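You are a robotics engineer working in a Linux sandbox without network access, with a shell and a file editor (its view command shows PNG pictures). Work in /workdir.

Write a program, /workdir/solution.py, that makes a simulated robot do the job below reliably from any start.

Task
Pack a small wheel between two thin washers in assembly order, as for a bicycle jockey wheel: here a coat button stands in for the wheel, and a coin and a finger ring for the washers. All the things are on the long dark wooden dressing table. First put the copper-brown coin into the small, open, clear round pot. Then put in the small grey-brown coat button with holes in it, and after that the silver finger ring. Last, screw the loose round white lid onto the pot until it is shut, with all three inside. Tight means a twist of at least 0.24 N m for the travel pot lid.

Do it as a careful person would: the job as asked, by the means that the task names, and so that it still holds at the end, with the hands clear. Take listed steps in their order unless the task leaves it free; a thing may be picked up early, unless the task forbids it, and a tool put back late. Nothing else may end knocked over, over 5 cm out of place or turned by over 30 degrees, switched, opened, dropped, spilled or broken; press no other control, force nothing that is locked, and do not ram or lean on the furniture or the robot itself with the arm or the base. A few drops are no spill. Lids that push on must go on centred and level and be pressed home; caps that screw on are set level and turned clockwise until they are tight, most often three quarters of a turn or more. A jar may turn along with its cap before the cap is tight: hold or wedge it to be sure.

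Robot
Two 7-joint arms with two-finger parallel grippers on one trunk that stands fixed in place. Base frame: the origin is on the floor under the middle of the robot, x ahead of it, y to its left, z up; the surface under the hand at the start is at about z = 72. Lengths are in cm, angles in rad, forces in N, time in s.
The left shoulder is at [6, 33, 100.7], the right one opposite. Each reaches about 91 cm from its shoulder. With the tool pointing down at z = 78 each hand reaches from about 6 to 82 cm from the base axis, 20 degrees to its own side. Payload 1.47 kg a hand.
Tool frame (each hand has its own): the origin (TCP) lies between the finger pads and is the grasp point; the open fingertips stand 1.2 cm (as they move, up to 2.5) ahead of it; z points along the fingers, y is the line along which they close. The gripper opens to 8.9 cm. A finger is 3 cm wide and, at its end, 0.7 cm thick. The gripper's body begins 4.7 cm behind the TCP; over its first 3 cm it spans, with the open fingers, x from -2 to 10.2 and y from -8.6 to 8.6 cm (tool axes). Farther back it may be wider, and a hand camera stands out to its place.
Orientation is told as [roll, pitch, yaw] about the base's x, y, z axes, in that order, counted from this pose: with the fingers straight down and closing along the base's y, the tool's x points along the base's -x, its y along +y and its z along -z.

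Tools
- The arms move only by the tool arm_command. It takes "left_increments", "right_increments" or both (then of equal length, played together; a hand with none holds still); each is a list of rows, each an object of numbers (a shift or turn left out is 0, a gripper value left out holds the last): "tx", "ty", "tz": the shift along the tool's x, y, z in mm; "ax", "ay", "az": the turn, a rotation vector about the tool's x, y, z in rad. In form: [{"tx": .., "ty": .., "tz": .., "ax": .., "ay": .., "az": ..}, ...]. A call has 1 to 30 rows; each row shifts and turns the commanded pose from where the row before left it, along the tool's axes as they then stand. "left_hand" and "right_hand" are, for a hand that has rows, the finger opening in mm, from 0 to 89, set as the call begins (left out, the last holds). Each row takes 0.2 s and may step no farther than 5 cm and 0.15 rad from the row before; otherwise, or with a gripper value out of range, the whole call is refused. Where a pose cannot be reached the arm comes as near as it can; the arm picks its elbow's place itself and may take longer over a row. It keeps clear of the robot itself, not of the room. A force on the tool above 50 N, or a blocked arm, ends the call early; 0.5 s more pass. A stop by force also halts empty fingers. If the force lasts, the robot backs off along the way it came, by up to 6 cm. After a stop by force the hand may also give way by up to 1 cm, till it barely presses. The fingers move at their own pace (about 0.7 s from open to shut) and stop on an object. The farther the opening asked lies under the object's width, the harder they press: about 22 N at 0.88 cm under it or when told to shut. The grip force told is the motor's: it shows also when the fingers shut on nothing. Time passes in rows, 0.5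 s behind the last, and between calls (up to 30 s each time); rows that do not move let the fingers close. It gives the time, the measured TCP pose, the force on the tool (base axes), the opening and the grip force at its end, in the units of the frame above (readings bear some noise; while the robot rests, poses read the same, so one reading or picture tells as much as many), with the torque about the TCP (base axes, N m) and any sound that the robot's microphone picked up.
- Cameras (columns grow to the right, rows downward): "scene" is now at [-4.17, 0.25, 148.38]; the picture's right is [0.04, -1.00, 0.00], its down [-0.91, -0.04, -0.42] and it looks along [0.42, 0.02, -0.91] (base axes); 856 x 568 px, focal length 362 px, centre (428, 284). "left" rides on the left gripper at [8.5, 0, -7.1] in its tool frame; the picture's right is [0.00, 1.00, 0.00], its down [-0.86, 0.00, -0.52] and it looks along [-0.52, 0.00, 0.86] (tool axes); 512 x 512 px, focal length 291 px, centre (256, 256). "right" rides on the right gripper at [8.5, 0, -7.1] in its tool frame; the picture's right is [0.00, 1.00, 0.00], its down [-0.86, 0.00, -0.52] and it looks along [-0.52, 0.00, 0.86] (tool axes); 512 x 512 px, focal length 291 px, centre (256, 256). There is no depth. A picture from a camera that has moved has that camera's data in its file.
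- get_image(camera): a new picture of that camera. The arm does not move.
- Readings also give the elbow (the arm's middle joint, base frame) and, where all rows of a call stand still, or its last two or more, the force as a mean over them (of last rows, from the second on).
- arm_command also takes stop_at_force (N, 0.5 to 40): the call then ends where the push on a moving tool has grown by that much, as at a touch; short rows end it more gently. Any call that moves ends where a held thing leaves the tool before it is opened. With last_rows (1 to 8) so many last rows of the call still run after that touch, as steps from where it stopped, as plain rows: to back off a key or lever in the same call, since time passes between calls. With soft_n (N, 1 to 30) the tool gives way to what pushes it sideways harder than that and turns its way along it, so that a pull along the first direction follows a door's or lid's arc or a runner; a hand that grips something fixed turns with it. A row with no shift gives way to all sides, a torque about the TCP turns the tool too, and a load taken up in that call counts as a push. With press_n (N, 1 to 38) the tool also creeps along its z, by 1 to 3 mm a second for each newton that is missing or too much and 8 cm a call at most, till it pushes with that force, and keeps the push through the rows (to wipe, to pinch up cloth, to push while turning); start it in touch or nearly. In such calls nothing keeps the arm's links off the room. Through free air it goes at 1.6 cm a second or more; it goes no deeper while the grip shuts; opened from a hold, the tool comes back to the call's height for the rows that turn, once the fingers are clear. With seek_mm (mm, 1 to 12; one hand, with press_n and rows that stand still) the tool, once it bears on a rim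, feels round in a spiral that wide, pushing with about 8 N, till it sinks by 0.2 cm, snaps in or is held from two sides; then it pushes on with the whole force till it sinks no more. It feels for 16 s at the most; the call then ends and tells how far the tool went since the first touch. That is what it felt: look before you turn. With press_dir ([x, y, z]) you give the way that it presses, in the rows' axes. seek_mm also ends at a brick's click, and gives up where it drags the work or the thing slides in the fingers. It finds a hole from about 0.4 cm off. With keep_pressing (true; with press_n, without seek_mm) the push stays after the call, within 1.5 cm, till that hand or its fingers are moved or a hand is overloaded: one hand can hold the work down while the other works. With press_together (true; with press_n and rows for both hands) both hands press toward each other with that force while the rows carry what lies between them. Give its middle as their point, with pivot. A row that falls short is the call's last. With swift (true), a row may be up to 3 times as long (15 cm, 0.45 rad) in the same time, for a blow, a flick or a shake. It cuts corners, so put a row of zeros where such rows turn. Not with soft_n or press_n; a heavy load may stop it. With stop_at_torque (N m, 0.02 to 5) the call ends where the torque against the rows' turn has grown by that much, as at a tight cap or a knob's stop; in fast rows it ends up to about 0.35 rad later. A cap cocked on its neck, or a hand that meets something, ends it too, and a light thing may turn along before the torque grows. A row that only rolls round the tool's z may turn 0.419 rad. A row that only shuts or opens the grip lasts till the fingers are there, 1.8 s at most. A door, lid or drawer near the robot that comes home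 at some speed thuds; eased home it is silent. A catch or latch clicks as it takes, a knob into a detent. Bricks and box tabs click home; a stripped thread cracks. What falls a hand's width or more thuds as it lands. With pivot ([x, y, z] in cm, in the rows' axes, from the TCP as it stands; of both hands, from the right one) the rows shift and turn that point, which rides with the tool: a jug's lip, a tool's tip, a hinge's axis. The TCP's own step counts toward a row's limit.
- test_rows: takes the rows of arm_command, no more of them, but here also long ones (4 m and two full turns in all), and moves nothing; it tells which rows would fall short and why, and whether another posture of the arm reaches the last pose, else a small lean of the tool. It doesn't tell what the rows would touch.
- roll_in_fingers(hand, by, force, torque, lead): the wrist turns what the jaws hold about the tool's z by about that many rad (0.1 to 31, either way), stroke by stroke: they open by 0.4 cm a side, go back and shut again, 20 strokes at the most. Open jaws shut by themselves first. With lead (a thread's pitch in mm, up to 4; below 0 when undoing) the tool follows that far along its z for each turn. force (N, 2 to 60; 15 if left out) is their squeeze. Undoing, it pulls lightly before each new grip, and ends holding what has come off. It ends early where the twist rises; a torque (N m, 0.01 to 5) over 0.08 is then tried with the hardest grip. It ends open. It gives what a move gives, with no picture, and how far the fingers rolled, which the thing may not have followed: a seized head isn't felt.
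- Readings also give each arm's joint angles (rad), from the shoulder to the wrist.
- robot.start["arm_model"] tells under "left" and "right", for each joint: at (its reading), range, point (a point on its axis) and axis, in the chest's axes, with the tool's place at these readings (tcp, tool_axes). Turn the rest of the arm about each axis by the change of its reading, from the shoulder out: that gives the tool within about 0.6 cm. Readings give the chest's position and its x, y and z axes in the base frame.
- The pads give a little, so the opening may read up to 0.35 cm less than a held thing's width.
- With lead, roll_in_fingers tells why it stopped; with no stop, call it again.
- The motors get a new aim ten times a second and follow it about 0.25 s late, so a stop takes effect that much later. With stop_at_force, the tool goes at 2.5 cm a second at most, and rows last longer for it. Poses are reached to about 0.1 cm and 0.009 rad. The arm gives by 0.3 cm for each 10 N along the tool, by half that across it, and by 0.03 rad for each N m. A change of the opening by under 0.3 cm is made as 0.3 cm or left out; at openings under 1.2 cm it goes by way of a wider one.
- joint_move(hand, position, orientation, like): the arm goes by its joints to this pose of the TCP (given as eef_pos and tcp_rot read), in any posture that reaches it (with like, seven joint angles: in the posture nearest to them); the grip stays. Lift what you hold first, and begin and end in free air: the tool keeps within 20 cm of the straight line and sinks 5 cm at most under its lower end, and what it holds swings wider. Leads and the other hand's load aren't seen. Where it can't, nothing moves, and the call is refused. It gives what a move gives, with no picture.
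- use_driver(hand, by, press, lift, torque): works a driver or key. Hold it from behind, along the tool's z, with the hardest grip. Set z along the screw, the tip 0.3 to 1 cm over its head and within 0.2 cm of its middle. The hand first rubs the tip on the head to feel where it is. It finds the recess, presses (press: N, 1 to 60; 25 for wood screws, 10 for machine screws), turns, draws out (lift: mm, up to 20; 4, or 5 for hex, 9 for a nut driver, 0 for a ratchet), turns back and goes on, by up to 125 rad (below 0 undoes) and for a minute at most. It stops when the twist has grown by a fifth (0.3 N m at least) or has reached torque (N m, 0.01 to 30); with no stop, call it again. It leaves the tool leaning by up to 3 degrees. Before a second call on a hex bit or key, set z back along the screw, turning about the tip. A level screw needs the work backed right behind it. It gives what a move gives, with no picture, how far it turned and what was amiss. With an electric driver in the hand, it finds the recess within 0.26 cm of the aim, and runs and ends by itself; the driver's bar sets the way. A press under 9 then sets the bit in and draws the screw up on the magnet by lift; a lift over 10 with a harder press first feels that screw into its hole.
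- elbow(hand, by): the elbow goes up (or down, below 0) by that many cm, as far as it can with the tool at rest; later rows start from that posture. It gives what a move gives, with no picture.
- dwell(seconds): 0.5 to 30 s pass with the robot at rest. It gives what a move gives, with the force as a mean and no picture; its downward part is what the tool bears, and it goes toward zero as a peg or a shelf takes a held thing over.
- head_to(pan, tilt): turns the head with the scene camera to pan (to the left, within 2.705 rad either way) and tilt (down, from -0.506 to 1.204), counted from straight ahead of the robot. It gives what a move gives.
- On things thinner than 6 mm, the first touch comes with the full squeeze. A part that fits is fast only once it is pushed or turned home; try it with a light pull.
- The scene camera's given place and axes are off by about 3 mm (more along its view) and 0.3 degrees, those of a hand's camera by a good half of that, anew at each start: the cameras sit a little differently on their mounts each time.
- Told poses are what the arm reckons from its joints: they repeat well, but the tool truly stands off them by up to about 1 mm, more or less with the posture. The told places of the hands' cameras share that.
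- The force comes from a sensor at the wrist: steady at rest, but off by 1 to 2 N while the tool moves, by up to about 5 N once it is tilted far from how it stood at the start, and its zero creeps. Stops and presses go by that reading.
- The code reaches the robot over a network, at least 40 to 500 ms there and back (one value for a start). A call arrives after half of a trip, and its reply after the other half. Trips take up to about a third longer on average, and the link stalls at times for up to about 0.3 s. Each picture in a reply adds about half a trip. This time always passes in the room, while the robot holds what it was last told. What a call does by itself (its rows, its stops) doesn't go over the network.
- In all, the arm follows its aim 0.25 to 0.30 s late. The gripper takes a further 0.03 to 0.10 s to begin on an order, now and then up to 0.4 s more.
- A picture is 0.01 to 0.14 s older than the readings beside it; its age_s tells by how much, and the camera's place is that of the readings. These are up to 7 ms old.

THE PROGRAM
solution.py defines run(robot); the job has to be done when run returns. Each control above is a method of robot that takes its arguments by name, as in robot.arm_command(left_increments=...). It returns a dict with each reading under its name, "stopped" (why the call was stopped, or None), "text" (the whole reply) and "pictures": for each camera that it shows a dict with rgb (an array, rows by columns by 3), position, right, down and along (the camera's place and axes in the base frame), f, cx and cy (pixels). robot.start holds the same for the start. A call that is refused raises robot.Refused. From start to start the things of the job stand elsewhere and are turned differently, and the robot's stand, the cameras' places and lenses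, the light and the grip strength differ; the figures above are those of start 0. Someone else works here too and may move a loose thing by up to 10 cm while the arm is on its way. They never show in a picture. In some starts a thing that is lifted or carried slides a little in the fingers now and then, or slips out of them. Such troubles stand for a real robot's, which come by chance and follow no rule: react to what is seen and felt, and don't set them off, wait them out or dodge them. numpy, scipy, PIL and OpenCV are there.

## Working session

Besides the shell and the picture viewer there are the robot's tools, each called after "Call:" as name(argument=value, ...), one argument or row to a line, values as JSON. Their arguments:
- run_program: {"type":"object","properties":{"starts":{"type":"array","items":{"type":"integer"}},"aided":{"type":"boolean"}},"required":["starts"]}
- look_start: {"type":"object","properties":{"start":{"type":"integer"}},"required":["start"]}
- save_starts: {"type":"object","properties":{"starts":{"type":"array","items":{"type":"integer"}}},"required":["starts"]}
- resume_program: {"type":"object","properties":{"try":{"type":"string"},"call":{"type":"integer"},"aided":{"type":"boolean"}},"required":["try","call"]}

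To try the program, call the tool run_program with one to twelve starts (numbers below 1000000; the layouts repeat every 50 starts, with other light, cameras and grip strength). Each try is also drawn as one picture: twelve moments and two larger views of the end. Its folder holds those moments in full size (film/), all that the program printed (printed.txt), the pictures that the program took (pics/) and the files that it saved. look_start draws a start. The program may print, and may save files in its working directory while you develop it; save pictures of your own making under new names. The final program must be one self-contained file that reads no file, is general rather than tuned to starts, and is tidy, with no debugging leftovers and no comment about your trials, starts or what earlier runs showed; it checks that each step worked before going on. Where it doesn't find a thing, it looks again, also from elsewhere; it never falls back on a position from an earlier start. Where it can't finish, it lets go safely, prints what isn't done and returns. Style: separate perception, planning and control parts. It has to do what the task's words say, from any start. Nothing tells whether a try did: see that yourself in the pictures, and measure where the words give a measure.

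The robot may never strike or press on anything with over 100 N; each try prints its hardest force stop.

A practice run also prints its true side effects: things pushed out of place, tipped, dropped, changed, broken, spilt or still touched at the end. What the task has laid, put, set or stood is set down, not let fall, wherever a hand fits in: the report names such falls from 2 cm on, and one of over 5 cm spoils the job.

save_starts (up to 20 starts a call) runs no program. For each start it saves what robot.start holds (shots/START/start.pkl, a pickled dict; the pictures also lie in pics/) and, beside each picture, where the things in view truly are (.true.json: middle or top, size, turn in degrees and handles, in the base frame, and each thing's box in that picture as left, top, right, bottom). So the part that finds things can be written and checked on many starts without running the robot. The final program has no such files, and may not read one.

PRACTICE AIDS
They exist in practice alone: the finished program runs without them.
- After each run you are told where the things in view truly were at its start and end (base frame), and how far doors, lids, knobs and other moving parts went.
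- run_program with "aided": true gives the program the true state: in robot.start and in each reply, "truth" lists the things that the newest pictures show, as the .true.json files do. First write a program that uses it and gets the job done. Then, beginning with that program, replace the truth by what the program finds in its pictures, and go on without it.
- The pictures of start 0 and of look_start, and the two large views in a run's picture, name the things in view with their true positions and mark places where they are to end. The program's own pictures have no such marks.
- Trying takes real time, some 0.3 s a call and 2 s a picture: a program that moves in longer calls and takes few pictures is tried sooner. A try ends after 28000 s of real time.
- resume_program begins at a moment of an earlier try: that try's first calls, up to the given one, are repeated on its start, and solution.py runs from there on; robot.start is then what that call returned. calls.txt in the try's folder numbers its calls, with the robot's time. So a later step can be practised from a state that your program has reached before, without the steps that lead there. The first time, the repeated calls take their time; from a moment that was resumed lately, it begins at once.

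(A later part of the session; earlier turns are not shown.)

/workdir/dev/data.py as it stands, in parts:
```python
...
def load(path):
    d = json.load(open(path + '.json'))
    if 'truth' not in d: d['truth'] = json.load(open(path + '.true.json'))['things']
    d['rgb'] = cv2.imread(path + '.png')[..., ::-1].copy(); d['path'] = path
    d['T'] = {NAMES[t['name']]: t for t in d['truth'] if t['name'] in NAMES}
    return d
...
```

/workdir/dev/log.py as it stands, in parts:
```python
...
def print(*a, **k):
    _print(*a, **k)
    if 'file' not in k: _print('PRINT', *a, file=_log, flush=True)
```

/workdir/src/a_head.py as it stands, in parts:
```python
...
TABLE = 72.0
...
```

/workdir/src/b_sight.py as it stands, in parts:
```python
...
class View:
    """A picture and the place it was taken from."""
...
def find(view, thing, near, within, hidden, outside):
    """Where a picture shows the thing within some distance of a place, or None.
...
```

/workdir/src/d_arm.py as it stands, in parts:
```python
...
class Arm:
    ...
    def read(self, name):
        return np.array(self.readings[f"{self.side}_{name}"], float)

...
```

Call:
run_program(
  starts=[84,86,88,89,111,131],
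  aided=false,
)

```text
start 84: the program ran to its end; ended at 235 s after 200 calls; force stops 0; side effects: none; picture: runs/030_start84/film.png
truly, at the start (base frame, cm): coin middle [53.8, 19.9, 72.1], turned -136.0 degrees; travel pot middle [59.1, 26.5, 75.1], turned 8.0 degrees; coat button middle [51.9, -4.1, 72.2], turned -87.0 degrees; finger ring middle [52.0, -17.0, 72.1], turned -90.0 degrees; travel pot lid middle [60.0, -8.0, 72.7], turned -90.0 degrees; toner cap middle [73.8, -21.6, 84.4], turned -40.0 degrees; coral lip tint cap middle [75.0, -13.7, 80.4], turned -78.0 degrees
truly, at the end (base frame, cm): coin middle [58.7, 26.3, 72.5], turned -86.0 degrees; travel pot middle [59.1, 26.5, 75.1], turned 8.0 degrees; coat button middle [59.3, 26.9, 72.8], turned -79.0 degrees; finger ring middle [52.0, -17.0, 72.1], turned -90.0 degrees; television power button middle [68.1, -58.0, 75.9], slid to -0.0 (shut 0.0, open 0.2); cotton pad box middle [64.2, -64.9, 77.5], turned -90.0 degrees; toner cap middle [73.8, -21.6, 84.4], turned -40.0 degrees; cloudy pouch middle [75.0, -47.5, 72.6]; powder compact lid middle [76.3, -33.7, 73.9], turned to -0.0 degrees (shut 0.0, open 110.0); eye cream jar lid middle [75.6, -26.3, 76.2], turned -90.0 degrees; toner bottle middle [73.8, -21.6, 79.0], turned -40.0 degrees; powder compact middle [76.4, -33.7, 72.9], turned -90.0 degrees; eye cream jar middle [75.6, -26.3, 74.5], turned -90.0 degrees; emery board middle [78.2, -38.9, 72.5], turned 0.0 degrees; television remote middle [79.5, 48.5, 72.8], turned -90.0 degrees; baby oil cap middle [82.4, -26.7, 83.7], turned -82.0 degrees
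truly, parts that move: channel down button slides from 0 (shut) to 2 (open) mm: -0 at the start, -0 to -0 on the way, -0 at the end; channel up button slides from 0 (shut) to 2 (open) mm: -0 at the start, -0 to -0 on the way, -0 at the end; standby button slides from 0 (shut) to 2 (open) mm: -0 at the start, -0 to -0 on the way, -0 at the end; television power button slides from 0 (shut) to 2 (open) mm: -0 at the start, -0 to -0 on the way, -0 at the end; powder compact lid turns from 0 (shut) to 110 (open) degrees: -0 at the start, -0 to -0 on the way, -0 at the end; top chest drawer slides from 0 (shut) to 328 (open) mm: 0 at the start, 0 to 0 on the way, 0 at the end; hair dryer switch slides from 0 (shut) to 14 (open) mm: -0 at the start, -0 to -0 on the way, -0 at the end; glass cleaner trigger turns from 0 (shut) to 20 (open) degrees: -0 at the start, -0 to -0 on the way, -0 at the end
The coin is in the pot.
Setback in the step 'put the button into the pot': the button has missed the pot
Setback in the step 'put the button into the pot': the button is not seen where it was
Setback in the step 'put the button into the pot': the button is nowhere to be seen
Setback in the step 'put the button into the pot': the button is nowhere to be seen
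Setback in the step 'put the button into the pot': the button is nowhere to be seen
Not done: put the button into the pot; put the ring into the pot; screw the lid on tight

start 86: the program ran to its end; ended at 403 s after 232 calls; force stops 0; side effects: none; picture: runs/030_start86/film.png
truly, at the start (base frame, cm): coin middle [58.4, 19.6, 72.1], turned -34.0 degrees; travel pot middle [70.2, 10.1, 75.1], turned -114.0 degrees; coat button middle [56.7, -4.0, 72.2], turned 178.0 degrees; finger ring middle [57.0, -17.0, 72.1], turned -90.0 degrees; travel pot lid middle [65.0, -8.0, 72.7], turned -90.0 degrees; toner cap middle [78.8, -21.6, 84.4], turned -40.0 degrees; coral lip tint cap middle [80.0, -13.7, 80.4], turned -78.0 degrees; toner bottle middle [78.8, -21.6, 79.0], turned -40.0 degrees
truly, at the end (base frame, cm): travel pot middle [70.3, 10.1, 75.1], turned -114.0 degrees; cotton pad box middle [69.2, -64.9, 77.5], turned -90.0 degrees; toner cap middle [78.8, -21.6, 84.4], turned -40.0 degrees; cloudy pouch middle [80.0, -47.5, 72.6]; face wash tube middle [51.2, -77.0, 78.2], turned 140.0 degrees; toner bottle middle [78.8, -21.6, 79.0], turned -40.0 degrees; powder compact lid middle [81.4, -33.7, 73.9], turned to -0.0 degrees (shut 0.0, open 110.0); eye cream jar lid middle [80.6, -26.3, 76.2], turned -90.0 degrees; travel pot lid middle [70.3, 10.1, 77.8], turned 6.0 degrees; plastic basket middle [56.0, -76.7, 77.4], turned -103.0 degrees; eye cream jar middle [80.6, -26.3, 74.5], turned -90.0 degrees; baby shoe middle [58.2, -77.0, 77.4]; emery board middle [83.2, -38.9, 72.5], turned 0.0 degrees; sponge middle [80.0, 60.0, 73.6]; television remote middle [84.5, 48.5, 72.8], turned -90.0 degrees; sun cream tube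 middle [81.2, -18.1, 77.9], turned 105.0 degrees
truly, parts that move: powder compact lid turns from 0 (shut) to 110 (open) degrees: -0 at the start, -0 to -0 on the way, -0 at the end; top chest drawer slides from 0 (shut) to 328 (open) mm: 0 at the start, 0 to 0 on the way, 0 at the end; hair dryer switch slides from 0 (shut) to 14 (open) mm: -0 at the start, -0 to -0 on the way, -0 at the end; hair mist bottle button slides from 0 (shut) to 5 (open) mm: -0 at the start, -0 to -0 on the way, -0 at the end; middle chest drawer slides from 0 (shut) to 328 (open) mm: 0 at the start, 0 to 0 on the way, 0 at the end
The coin is in the pot.
The button is in the pot.
Setback in the step 'put the ring into the pot': the fingers have missed the ring
Setback in the step 'put the ring into the pot': the ring is 9.2 cm from where it was
The ring is in the pot.
The lid is on: it went round by 251 degrees and took 0.43 N m.
The job is done.

start 88: the program ran to its end; ended at 318 s after 197 calls; force stops 0; side effects: none; picture: runs/030_start88/film.png
truly, at the start (base frame, cm): coin middle [52.4, 23.5, 72.1], turned -71.0 degrees; travel pot middle [46.5, 11.2, 75.1], turned -167.0 degrees; coat button middle [53.5, 0.3, 72.2], turned 110.0 degrees; finger ring middle [51.1, -13.9, 72.1], turned -164.0 degrees; travel pot lid middle [60.0, -3.0, 72.7], turned -90.0 degrees; toner cap middle [73.8, -16.6, 84.4], turned -40.0 degrees; coral lip tint cap middle [75.0, -8.7, 80.4], turned -78.0 degrees; toner bottle middle [73.8, -16.6, 79.0], turned -40.0 degrees; sun cream tube middle [76.2, -13.1, 77.9], turned 105.0 degrees; eye cream jar lid middle [75.6, -21.3, 76.2], turned -90.0 degrees; coral lip tint middle [75.0, -8.7, 75.8], turned -78.0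 degrees; eye cream jar middle [75.6, -21.3, 74.5], turned -90.0 degrees; serum cap middle [80.7, -9.3, 81.0], turned -160.0 degrees; sun cream tube cap middle [76.2, -13.1, 73.3], turned 105.0 degrees; baby oil cap middle [82.4, -21.7, 83.7], turned -82.0 degrees; violet perfume middle [79.0, -16.3, 75.9], turned -40.0 degrees
truly, at the end (base frame, cm): travel pot middle [46.5, 11.5, 75.1], turned -167.0 degrees; television power button middle [68.1, -53.0, 75.9], slid to -0.0 (shut 0.0, open 0.2); cotton pad box middle [64.2, -59.9, 77.5], turned -90.0 degrees; travel pot lid middle [46.5, 11.5, 77.8], turned 9.0 degrees; cloudy pouch middle [75.0, -42.5, 72.6]; plastic basket middle [51.0, -71.7, 77.4], turned -103.0 degrees; toner cap middle [73.8, -16.6, 84.4], turned -40.0 degrees; powder compact lid middle [76.4, -28.7, 73.9], turned to -0.0 degrees (shut 0.0, open 110.0); powder compact middle [76.4, -28.7, 72.9], turned -90.0 degrees; emery board middle [78.2, -33.9, 72.5], turned 0.0 degrees; eye cream jar lid middle [75.6, -21.3, 76.2], turned -90.0 degrees; toner bottle middle [73.8, -16.6, 79.0], turned -40.0 degrees; eye cream jar middle [75.6, -21.3, 74.5], turned -90.0 degrees; hair dryer middle [85.8, 34.3, 75.4], turned 90.0 degrees; television remote middle [79.5, 53.5, 72.8], turned -90.0 degrees; face mist bottle button middle [53.0, -79.9, 84.8], slid to -0.0 (shut 0.0, open 0.5)
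truly, parts that move: television power button slides from 0 (shut) to 2 (open) mm: -0 at the start, -0 to -0 on the way, -0 at the end; powder compact lid turns from 0 (shut) to 110 (open) degrees: -0 at the start, -0 to -0 on the way, -0 at the end; top chest drawer slides from 0 (shut) to 328 (open) mm: 0 at the start, 0 to 0 on the way, 0 at the end; middle chest drawer slides from 0 (shut) to 328 (open) mm: 0 at the start, 0 to 0 on the way, 0 at the end; face mist bottle button slides from 0 (shut) to 5 (open) mm: -0 at the start, -0 to -0 on the way, -0 at the end
The coin is in the pot.
The button is in the pot.
The ring is in the pot.
The lid is on: it went round by 250 degrees and took 0.41 N m.
The job is done.

start 89: the program ran to its end; ended at 345 s after 241 calls; force stops 0; side effects: none; picture: runs/030_start89/film.png
truly, at the start (base frame, cm): coin middle [56.3, 19.7, 72.1], turned -39.0 degrees; travel pot middle [51.0, -9.9, 75.1], turned 150.0 degrees; coat button middle [57.8, -4.3, 72.2], turned -179.0 degrees; finger ring middle [55.5, -16.5, 72.1], turned 26.0 degrees
truly, at the end (base frame, cm): coin middle [50.7, -9.5, 72.5], turned -121.0 degrees; travel pot middle [51.0, -9.7, 75.1], turned 151.0 degrees; coat button middle [50.2, -10.5, 72.8], turned 76.0 degrees; travel pot lid middle [51.0, -9.7, 77.8], turned 10.0 degrees; television power button middle [73.1, -58.0, 75.9], slid to -0.0 (shut 0.0, open 0.2); cotton pad box middle [69.2, -64.9, 77.5], turned -90.0 degrees; toner cap middle [78.8, -21.6, 84.4], turned -40.0 degrees; cloudy pouch middle [80.0, -47.5, 72.6]; toner bottle middle [78.8, -21.6, 79.0], turned -40.0 degrees; powder compact lid middle [81.3, -33.7, 73.9], turned to -0.0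 degrees (shut 0.0, open 110.0); eye cream jar lid middle [80.6, -26.3, 76.2], turned -90.0 degrees; plastic basket middle [56.0, -76.7, 77.4], turned -103.0 degrees; eye cream jar middle [80.6, -26.3, 74.5], turned -90.0 degrees; emery board middle [83.2, -38.9, 72.5], turned 0.0 degrees; sponge middle [80.0, 60.0, 73.6]; sun cream tube middle [81.2, -18.1, 77.9], turned 105.0 degrees
truly, parts that move: television power button slides from 0 (shut) to 2 (open) mm: -0 at the start, -0 to -0 on the way, -0 at the end; powder compact lid turns from 0 (shut) to 110 (open) degrees: -0 at the start, -0 to -0 on the way, -0 at the end; top chest drawer slides from 0 (shut) to 328 (open) mm: 0 at the start, 0 to 0 on the way, 0 at the end; hair dryer switch slides from 0 (shut) to 14 (open) mm: -0 at the start, -0 to -0 on the way, -0 at the end; middle chest drawer slides from 0 (shut) to 328 (open) mm: 0 at the start, 0 to 0 on the way, 0 at the end; channel down button slides from 0 (shut) to 2 (open) mm: -0 at the start, -0 to -0 on the way, -0 at the end
The coin is in the pot.
Setback in the step 'put the button into the pot': the left arm did not arrive (stopped in row 5 (left hand): the held thing left the tool)
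The button is in the pot.
The ring is in the pot.
The lid is on: it went round by 250 degrees and took 0.40 N m.
The job is done.

start 111: the program ran to its end; ended at 257 s after 203 calls; force stops 0; side effects: none; picture: runs/030_start111/film.png
truly, at the start (base frame, cm): coin middle [46.4, 19.3, 72.1], turned 88.0 degrees; travel pot middle [60.5, 10.8, 75.1], turned -19.0 degrees; coat button middle [45.0, -3.5, 72.2], turned -148.0 degrees; finger ring middle [46.5, -18.8, 72.1], turned -67.0 degrees; travel pot lid middle [55.0, -8.0, 72.7], turned -90.0 degrees; toner cap middle [68.8, -21.6, 84.4], turned -40.0 degrees; coral lip tint cap middle [70.0, -13.7, 80.4], turned -78.0 degrees; toner bottle middle [68.8, -21.6, 79.0], turned -40.0 degrees; sun cream tube middle [71.2, -18.1, 77.9], turned 105.0 degrees; coral lip tint middle [70.0, -13.7, 75.8], turned -78.0 degrees; serum cap middle [75.7, -14.3, 81.0], turned -160.0 degrees; violet perfume cap middle [74.0, -21.3, 78.8], turned -40.0 degrees; powder brush middle [67.3, 3.3, 73.2], turned -32.0 degrees; eye cream jar lid middle [70.6, -26.3, 76.2], turned -90.0 degrees; sun cream tube cap middle [71.2, -18.1, 73.3], turned 105.0 degrees; serum bottle middle [75.7, -14.3, 77.2], turned -160.0 degrees
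truly, at the end (base frame, cm): travel pot middle [60.5, 10.7, 75.1], turned -22.0 degrees; television power button middle [63.1, -58.0, 75.9], slid to -0.0 (shut 0.0, open 0.2); toner cap middle [68.8, -21.6, 84.4], turned -40.0 degrees; powder compact lid middle [71.4, -33.7, 73.9], turned to -0.0 degrees (shut 0.0, open 110.0); cotton pad box middle [59.2, -64.9, 77.5], turned -90.0 degrees; cloudy pouch middle [70.0, -47.5, 72.6]; eye cream jar lid middle [70.6, -26.3, 76.2], turned -90.0 degrees; powder compact middle [71.4, -33.7, 72.9], turned -90.0 degrees; toner bottle middle [68.8, -21.6, 79.0], turned -40.0 degrees; channel down button middle [72.5, 48.5, 73.7], slid to -0.0 (shut 0.0, open 0.2); eye cream jar middle [70.6, -26.3, 74.5], turned -90.0 degrees; emery board middle [73.2, -38.9, 72.5], turned 0.0 degrees; baby oil cap middle [77.4, -26.7, 83.7], turned -82.0 degrees; travel pot lid middle [60.5, 10.7, 77.8], turned 6.0 degrees; television remote middle [74.5, 48.5, 72.8], turned -90.0 degrees; violet perfume cap middle [74.0, -21.3, 78.8], turned -40.0 degrees
truly, parts that move: television power button slides from 0 (shut) to 2 (open) mm: -0 at the start, -0 to -0 on the way, -0 at the end; powder compact lid turns from 0 (shut) to 110 (open) degrees: -0 at the start, -0 to -0 on the way, -0 at the end; hair dryer switch slides from 0 (shut) to 14 (open) mm: -0 at the start, -0 to -0 on the way, -0 at the end; top chest drawer slides from 0 (shut) to 328 (open) mm: 0 at the start, 0 to 0 on the way, 0 at the end; hair mist bottle button slides from 0 (shut) to 5 (open) mm: -0 at the start, -0 to -0 on the way, -0 at the end; channel down button slides from 0 (shut) to 2 (open) mm: -0 at the start, -0 to -0 on the way, -0 at the end
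The coin is in the pot.
The button is in the pot.
The ring is in the pot.
The lid is on: it went round by 250 degrees and took 0.40 N m.
The job is done.

start 131: the program ran to its end; ended at 287 s after 207 calls; force stops 0; side effects: none; picture: runs/030_start131/film.png
truly, at the start (base frame, cm): coin middle [53.6, 14.6, 72.1], turned 22.0 degrees; travel pot middle [57.2, 21.0, 75.1], turned -157.0 degrees; coat button middle [50.4, -8.3, 72.2], turned -122.0 degrees; finger ring middle [53.8, -20.4, 72.1], turned 134.0 degrees; travel pot lid middle [60.0, -13.0, 72.7], turned -90.0 degrees; toner cap middle [73.8, -26.6, 84.4], turned -40.0 degrees; coral lip tint cap middle [75.0, -18.7, 80.4], turned -78.0 degrees; toner bottle middle [73.8, -26.6, 79.0], turned -40.0 degrees; powder brush middle [72.3, -1.7, 73.2], turned -32.0 degrees; coral lip tint middle [75.0, -18.7, 75.8], turned -78.0 degrees; sun cream tube middle [76.2, -23.1, 77.9], turned 105.0 degrees; serum cap middle [80.7, -19.3, 81.0], turned -160.0 degrees; violet perfume cap middle [79.0, -26.3, 78.8], turned -40.0 degrees; sun cream tube cap middle [76.2, -23.1, 73.3], turned 105.0 degrees; eye cream jar lid middle [75.6, -31.3, 76.2], turned -90.0 degrees
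truly, at the end (base frame, cm): travel pot middle [57.3, 21.0, 75.1], turned -157.0 degrees; travel pot lid middle [57.3, 21.0, 77.8], turned 9.0 degrees; toner cap middle [73.8, -26.6, 84.4], turned -40.0 degrees; toner bottle middle [73.8, -26.6, 79.0], turned -40.0 degrees; eye cream jar lid middle [75.6, -31.3, 76.2], turned -90.0 degrees; powder compact lid middle [76.4, -38.7, 73.9], turned to -0.0 degrees (shut 0.0, open 110.0); eye cream jar middle [75.6, -31.3, 74.5], turned -90.0 degrees; television power button middle [68.1, -63.0, 75.9], slid to -0.0 (shut 0.0, open 0.2); powder compact middle [76.4, -38.7, 72.9], turned -90.0 degrees; channel down button middle [77.5, 43.5, 73.7], slid to -0.0 (shut 0.0, open 0.2); cloudy pouch middle [75.0, -52.5, 72.6]; sun cream tube middle [76.2, -23.1, 77.9], turned 105.0 degrees; sponge middle [75.0, 55.0, 73.6]; coral lip tint cap middle [75.0, -18.7, 80.4], turned -78.0 degrees; emery board middle [78.2, -43.9, 72.5], turned 0.0 degrees; cotton pad box middle [64.2, -69.9, 77.5], turned -90.0 degrees
truly, parts that move: powder compact lid turns from 0 (shut) to 110 (open) degrees: -0 at the start, -0 to -0 on the way, -0 at the end; top chest drawer slides from 0 (shut) to 328 (open) mm: 0 at the start, 0 to 0 on the way, 0 at the end; hair dryer switch slides from 0 (shut) to 14 (open) mm: -0 at the start, -0 to -0 on the way, -0 at the end; channel down button slides from 0 (shut) to 2 (open) mm: -0 at the start, -0 to -0 on the way, -0 at the end; channel up button slides from 0 (shut) to 2 (open) mm: -0 at the start, -0 to -0 on the way, -0 at the end; middle chest drawer slides from 0 (shut) to 328 (open) mm: 0 at the start, 0 to 0 on the way, 0 at the end; right cupboard door turns from 0 (shut) to 100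 (open) degrees: 0 at the start, 0 to 0 on the way, 0 at the end; television power button slides from 0 (shut) to 2 (open) mm: -0 at the start, -0 to -0 on the way, -0 at the end
The coin is in the pot.
The button is in the pot.
The ring is in the pot.
The lid is on: it went round by 250 degrees and took 0.40 N m.
The job is done.
```

```bash
cd /workdir; ls runs/030_start84/pics | grep png | head -24 | tr '\n' ' '; cat runs/030_start84/pics/$(ls runs/030_start84/pics | grep json | sed -n 5p); cat > dev/replay.py <<'EOF'
# replay the pictures of an unaided try through find (whole-view search)
import sys,glob,json; sys.path.insert(0,'dev')
from data import *
exec(open('src/a_head.py').read()+open('src/b_sight.py').read())
def loadp(p):
    d=json.load(open(p[:-4]+'.json')); d['rgb']=cv2.imread(p)[...,::-1].copy(); return d
if __name__=='__main__':
    th=globals()[sys.argv[2]]; pot=np.array(eval(sys.argv[3]))
    for p in sorted(glob.glob(f'runs/{sys.argv[1]}/pics/*.png'))[:int(sys.argv[4])]:
        if 'scene' in p: continue
        v=View(loadp(p)); q=find(v,th,v.origin,.8*(v.origin[2]-TABLE),.2,pot)
        print(os.path.basename(p),v.origin.round(1),None if q is None else q.round(1))
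EOF
python3 dev/replay.py 030_start84 BUTTON '(59.1,26.5)' 26
```

```text
000_left.png 000_right.png 000_scene.png 006_right.png 011_left.png 014_left.png 017_left.png 021_left.png 023_left.png 033_left.png 037_left.png 043_left.png 045_left.png 050_left.png 052_left.png 057_left.png 059_left.png 069_left.png 072_left.png 078_left.png 080_left.png 086_left.png 088_left.png 093_left.png {"position": [55.19, 13.67, 102.45], "right": [-0.369, -0.9294, -0.001], "down": [-0.9294, 0.369, -0.0089], "along": [0.0086, -0.0023, -1.0], "f": 290.7, "cx": 256.0, "cy": 256.0, "age_s": 0.027}000_left.png [ 32.   30.3 109.7] None
000_right.png [ 30.2  -5.4 112.7] None
006_right.png [ 55.2 -11.5 102.5] [51.7 -4.1]
011_left.png [ 55.2  13.7 102.4] [51.7 -4.1]
014_left.png [ 59.   26.4 103. ] [82.2 49.6]
017_left.png [59.1 26.4 95.3] None
021_left.png [ 53.8  19.8 103. ] [51.8 -4.2]
023_left.png [53.8 19.9 92.8] None
033_left.png [54.5 22.9 86.6] None
037_left.png [59.  26.6 92.4] None
043_left.png [ 59.1  26.5 103. ] [82.2 49.6]
045_left.png [59.1 26.4 95.4] None
050_left.png [ 59.1  26.5 103. ] [82.1 49.6]
052_left.png [59.  26.4 95.3] None
057_left.png [ 51.9  -4.2 103.1] [51.6 -4.2]
059_left.png [51.8 -4.2 92.9] [51.6 -4.2]
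069_left.png [54.7 23.1 86.5] None
072_left.png [59.  26.8 92.2] None
078_left.png [ 59.1  26.4 103. ] [82.2 49.6]
080_left.png [59.2 26.4 95.4] None
086_left.png [ 59.2  26.5 103. ] [82.2 49.6]
088_left.png [59.1 26.4 95.4] None
093_left.png [ 82.3  49.6 103. ] None
098_right.png [ 44.7  -0.7 102.5] None
103_left.png [ 67.4  21.3 102.4] None
```

```bash
cd /workdir && cat src/a_head.py && cat src/b_sight.py
```

```text
"""Put a coin, a button and a ring into a small pot, in that order, and screw its lid on tight.

Lengths are in cm, angles in rad, forces in N and torques in N m, all in the robot's base frame.
"""
from collections import namedtuple
from functools import cache, partial
from itertools import combinations, cycle, product

import cv2
import numpy as np
from scipy import ndimage
from scipy.spatial.transform import Rotation

# ======================================================================================
# The things and the robot
# ======================================================================================

TABLE = 72.0
UP = np.array([0.0, 0.0, 1.0])

# From above each thing shows as a circle, filled ("disc") or not ("hoop"), at some height over its
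# foot. In a mix of log red, green and blue it is brighter than the table by contrast or more.
Circle = namedtuple("Circle", "shape radius height mix contrast")
Thing = namedtuple("Thing", "name radius height circle")
COIN = Thing("coin", 1.2, 0.2, Circle("disc", 1.2, 0.2, (1.3, 0.0, -0.4), 0.14))
BUTTON = Thing("button", 0.9, 0.35, Circle("disc", 0.86, 0.3, (1.0, 0.0, 0.0), 0.11))
RING = Thing("ring", 0.8, 0.2, Circle("hoop", 0.69, 0.15, (-0.3, 1.3, 0.0), 0.15))
POT = Thing("pot", 2.45, 6.2, Circle("hoop", 2.21, 4.65, (0.5, 0.5, 0.0), 0.14))
LID = Thing("lid", 2.35, 1.5, Circle("disc", 2.37, 1.35, (0.8, 0.4, -0.2), 0.25))
CAPPED_POT = Thing("pot with the lid on it", 2.45, 7.7, LID.circle._replace(height=6.6))
CONTENTS = (COIN, BUTTON, RING)

POT_RIM = TABLE + POT.height
LID_SEATED = TABLE + 5.33  # the lid's lower edge when it rests on the start of the thread
TIGHT = 0.24

SHOULDERS = {"left": np.array([6.0, 33.0]), "right": np.array([6.0, -33.0])}
SHOULDER_HEIGHT = 100.7
SIDE = {"left": 1, "right": -1}
OTHER = {"left": "right", "right": "left"}
DOWNWARD = np.diag([-1.0, 1.0, -1.0])  # the tool's axes at orientation 0


class Setback(Exception):
    """A step did not work out; it may be tried again."""


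class DeadEnd(Setback):
    """A thing was not seen from any viewpoint, or there is no plan for it; many more tries will not help."""


class Pose(namedtuple("Pose", "position yaw pitch")):
    """A tool pose. The yaw is not wrapped, so it also tells which way the wrist is wound.

    At pitch 0 the fingers point straight down; a positive pitch raises the hand's camera.
    """

    @property
    def axes(self):
        return Rotation.from_euler("yz", [self.pitch, self.yaw]).as_matrix() @ DOWNWARD

    @classmethod
    def placing(cls, tool_point, place, yaw, pitch):
        """The pose that puts a point of the tool at a place."""
        return cls(place - cls(None, yaw, pitch).axes @ tool_point, yaw, pitch)

    def shifted(self, shift):
        return self._replace(position=self.position + shift)

    def raised(self, height):
        return self.shifted(height * UP)

    def at_height(self, z):
        return self.raised(z - self.position[2])

    def turned(self, angle):
        return self._replace(yaw=self.yaw + angle)


def fingertips(gap):
    """How far the fingertips stand ahead of the TCP at an opening."""
    return np.interp(gap, (0.0, 2.4, 4.7, 6.0, 8.9), (2.43, 2.52, 2.33, 2.08, 1.21))


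def point(xy, z):
    return np.array([xy[0], xy[1], z])


def heading(angle):
    return np.array([np.cos(angle), np.sin(angle), 0.0])


def distance(a, b):
    """The distance between two places, seen from above."""
    return float(np.hypot(a[0] - b[0], a[1] - b[1]))


# ======================================================================================
# Perception
# ======================================================================================

class View:
    """A picture and the place it was taken from."""

    def __init__(self, picture, correction=(0.0, 0.0, 0.0)):
        self.origin = np.array(picture["position"], float) + correction
        self.axes = np.array([picture["right"], picture["down"], picture["along"]], float)
        self.focal = picture["f"]
        self.centre = np.array([picture["cx"], picture["cy"]]) - 0.5
        self.image = np.log(np.asarray(picture["rgb"], np.float32) + 20)

    def sample(self, x, y, z):
        """The log colours at a grid of points; NaN outside the picture."""
        offsets = np.stack(np.broadcast_arrays(x, y, z), -1) - self.origin
        seen = offsets @ self.axes.T
        pixels = self.centre + self.focal * seen[..., :2] / np.maximum(seen[..., 2:], 1e-3)
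        pixels = np.clip(pixels, -9, 9999).astype(np.float32)
        return cv2.remap(self.image, pixels, None, cv2.INTER_LINEAR, borderValue=(np.nan,) * 3)

    def polar(self, place, z, radii, spokes=48):
        """The log colours along spokes round a place, as [spoke, radius, colour]."""
        angles = np.arange(spokes)[:, None] * 2 * np.pi / spokes
        return self.sample(place[0] + radii * np.cos(angles), place[1] + radii * np.sin(angles), z)


def rim_contrast(circle, brightness_at):
    """How well a spoke fits the circle, given its brightness as a function of the radius."""
    r, step = circle.radius, 0.17 + 0.07 * circle.radius
    if circle.shape == "disc":
        inside = np.maximum(brightness_at(r - step), brightness_at(r - 0.55 * step))
        return inside - np.maximum(brightness_at(r + step), brightness_at(r + 2 * step))
    inside = np.minimum(brightness_at(r - 1.3 * step), brightness_at(r / 2))
    return brightness_at(r) - np.maximum(inside, brightness_at(r + 1.3 * step))


def spoke_contrasts(view, circle, place):
    z = TABLE + circle.height
    return np.nan_to_num(rim_contrast(circle, lambda r: view.polar(place, z, np.array([r]))[:, 0] @ circle.mix))


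def circle_candidates(view, circle, near, within, hidden):
    """The places where such a circle may lie; a share of it may be hidden."""
    z, cell = TABLE + circle.height, min(circle.radius / 9, 0.15)
    border = int((1.2 * circle.radius + 0.5) / cell)
    steps = np.arange(-int(within / cell) - border, int(within / cell) + border + 1) * cell
    top = view.sample(near[0] + steps[:, None], near[1] + steps[None, :], z) @ np.float32(circle.mix)
    top = cv2.GaussianBlur(top, (3, 3), 0.7)
    size = len(steps) - 2 * border

    def spoke(angle):
        def brightness_at(radius):
            i, j = border + np.rint(radius / cell * heading(angle)[:2]).astype(int)
            return top[i:i + size, j:j + size]
        return np.nan_to_num(rim_contrast(circle, brightness_at), nan=0.0)

    spokes = np.array([spoke(angle) for angle in np.arange(16) * np.pi / 8])
    score = np.partition(spokes, int(16 * hidden), axis=0)[int(16 * hidden)]
    peaks = np.argwhere((score > circle.contrast / 2) & (score == ndimage.maximum_filter(score, 9)))
    peaks = sorted(peaks, key=lambda peak: -score[tuple(peak)])[:40]
    return [np.asarray(near[:2]) + steps[border + peak] for peak in peaks]


def fit_circle(view, circle, place):
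    """Fit a circle to the rim as each spoke shows it: its middle, radius and share of the spokes."""
    z, step = TABLE + circle.height, 0.02
    radii = circle.radius + np.arange(-30, 31) * step
    for _ in range(3):
        spokes = view.polar(place, z, radii) @ circle.mix
        if circle.shape == "disc":
            response = -ndimage.gaussian_filter1d(np.exp(spokes), 0.07 / step, order=1, mode="nearest")
        else:
            response = -ndimage.gaussian_filter1d(np.exp(spokes), (0.06 + 0.04 * circle.radius) / step, order=2,
                                                  mode="nearest")
        response = np.nan_to_num(response, nan=0.0) * np.exp(-0.5 * ((radii - circle.radius) / 0.4) ** 2)
        rim = radii[response.argmax(1)]
        clear = response.max(1) > 0.25 * np.quantile(response.max(1), 0.75)
        if clear.sum() < 12:
            return None
        angles = np.arange(len(rim)) * 2 * np.pi / len(rim)
        model = np.stack([np.cos(angles), np.sin(angles), np.ones_like(angles)], 1)
        fit = np.array([0.0, 0.0, np.median(rim[clear])])
        for tolerance in (0.2, 0.1, 0.06, 0.06):
            weight = clear / (1 + ((rim - model @ fit) / tolerance) ** 2)
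            fit = np.linalg.lstsq(model * weight[:, None], rim * weight, rcond=None)[0]
        place = place + fit[:2]
    return place, fit[2], np.mean(clear & (abs(rim - model @ fit) < 0.1))


def looks_right(view, thing, place):
    """Whether plain table top lies round a circle, and its face is filled or not as it should be."""
    circle, z = thing.circle, TABLE + thing.circle.height
    around = view.polar(place, z, circle.radius + np.linspace(0.5, 1.6, 8)).reshape(-1, 3)
    around = around[~np.isnan(around[:, 0])]
    table = np.median(around, axis=0)
    plain = np.median(abs(around - table).max(axis=1)) < 0.16 + 0.07 * circle.radius
    face = np.nanmedian(view.polar(place, z, circle.radius * np.linspace(0.2, 0.6, 5)), axis=(0, 1)) - table
    filled = face @ circle.mix > 0.8 * circle.contrast
    too_blue = face[2] - face[0] > (0.33 if thing is not BUTTON else 0.05)
    return plain and not too_blue and filled == (circle.shape == "disc")


def find(view, thing, near, within, hidden, outside):
    """Where a picture shows the thing within some distance of a place, or None.

    A share of its rim may be hidden. With outside, the pot's place, what lies in the pot is ignored.
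    """
    circle, best, best_quality = thing.circle, None, 0.0
    for candidate in circle_candidates(view, circle, near, within, hidden):
        if outside is not None and distance(candidate, outside) < POT.radius:
            continue
        fit = fit_circle(view, circle, candidate)
        if fit is None:
            continue
        place, radius, share = fit
        contrast = np.quantile(spoke_contrasts(view, circle, place), hidden)
        right_size = abs(radius - circle.radius) < 0.08 + 0.04 * circle.radius
        fits = right_size and share > 0.97 - hidden and contrast > circle.contrast
        if fits and share * contrast > best_quality and (thing is POT or looks_right(view, thing, place)):
            best, best_quality = place, share * contrast
    return best


def shows_pot_rim(view, place):
    """Whether the pot stands at a place, judged by the short arcs of its rim that the fingers leave in sight."""
    shifts = product((-0.3, -0.15, 0.0, 0.15, 0.3), repeat=2)
    return any(np.quantile(spoke_contrasts(view, POT.circle, place + shift), 0.8) > 0.2 for shift in shifts)


def fingertip_corner(view, position, axes, corner):
    """Where a picture shows an outer corner of a fingertip, in the tool frame and the plane of the finger's face."""
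    steps = np.arange(-70, 51) * 0.02
    outward, ahead = np.array([0.0, np.sign(corner[1]), 0.0]), np.array([0.0, 0.0, 1.0])
    face = corner + steps[:, None, None] * outward + steps[None, :, None] * ahead
    red = np.exp(np.nan_to_num(view.sample(*np.moveaxis(position + face @ axes.T, -1, 0))[..., 0]))
    red = np.minimum(red, 1.2 * np.quantile(red, 0.6))
    flank = cv2.blur(ndimage.gaussian_filter(red, 2.5, order=(1, 0)), (30, 1), anchor=(29, 0))
    end = cv2.blur(ndimage.gaussian_filter(red, 2.5, order=(0, 1)), (1, 16), anchor=(0, 15))
    response = (np.maximum(flank, 0) ** 2 * np.maximum(end, 0))[40:, 20:]
    return face[40:, 20:][np.unravel_index(response.argmax(), response.shape)]


def camera_correction(view, position, axes, gap):
    """The shift of a hand's camera, in tool axes, that shows its fingertips where they are, or None."""
    corners = np.array([[1.5, side * (gap / 2 + 0.7), fingertips(gap) - 0.14] for side in (-1, 1)])
    seen = np.array([fingertip_corner(view, position, axes, corner) for corner in corners])
    scale = np.ptp(corners[:, 1]) / np.ptp(seen[:, 1])
    if np.ptp(seen[:, 2]) > 0.15 or abs(scale - 1) > 0.14:
        return None
    camera = axes.T @ (view.origin - position)
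    return corners.mean(axis=0) - scale * (seen.mean(axis=0) - camera) - camera


def is_upturned(view, place):
    """Whether the lid, seen from above, shows its shaded inner wall instead of its even top."""
    spokes = view.polar(place, TABLE + LID.height, np.linspace(1.4, 2.3, 10)).mean(axis=2)
    return np.median(spokes[:, 5:].max(axis=1) - spokes[:, :6].min(axis=1)) > 0.07


def pot_floor(view, place):
    """The floor of the pot and its surroundings, seen from above."""
    steps = np.arange(-30, 31) * 0.1
    return view.sample(place[0] + steps[:, None], place[1] + steps[None, :], TABLE + 0.6)


def changed_area(before, after):
    """How many square cm of the pot's floor look different in two of its pictures."""
    change = np.nan_to_num(after - before)
    change = cv2.GaussianBlur(change - np.median(change, axis=(0, 1)), (0, 0), 1.0)
    floor = np.hypot(*np.mgrid[-30:31, -30:31]) * 0.1 < 1.9
    return np.sum(floor & (abs(change).max(axis=2) > 0.12)) * 0.1 ** 2
```

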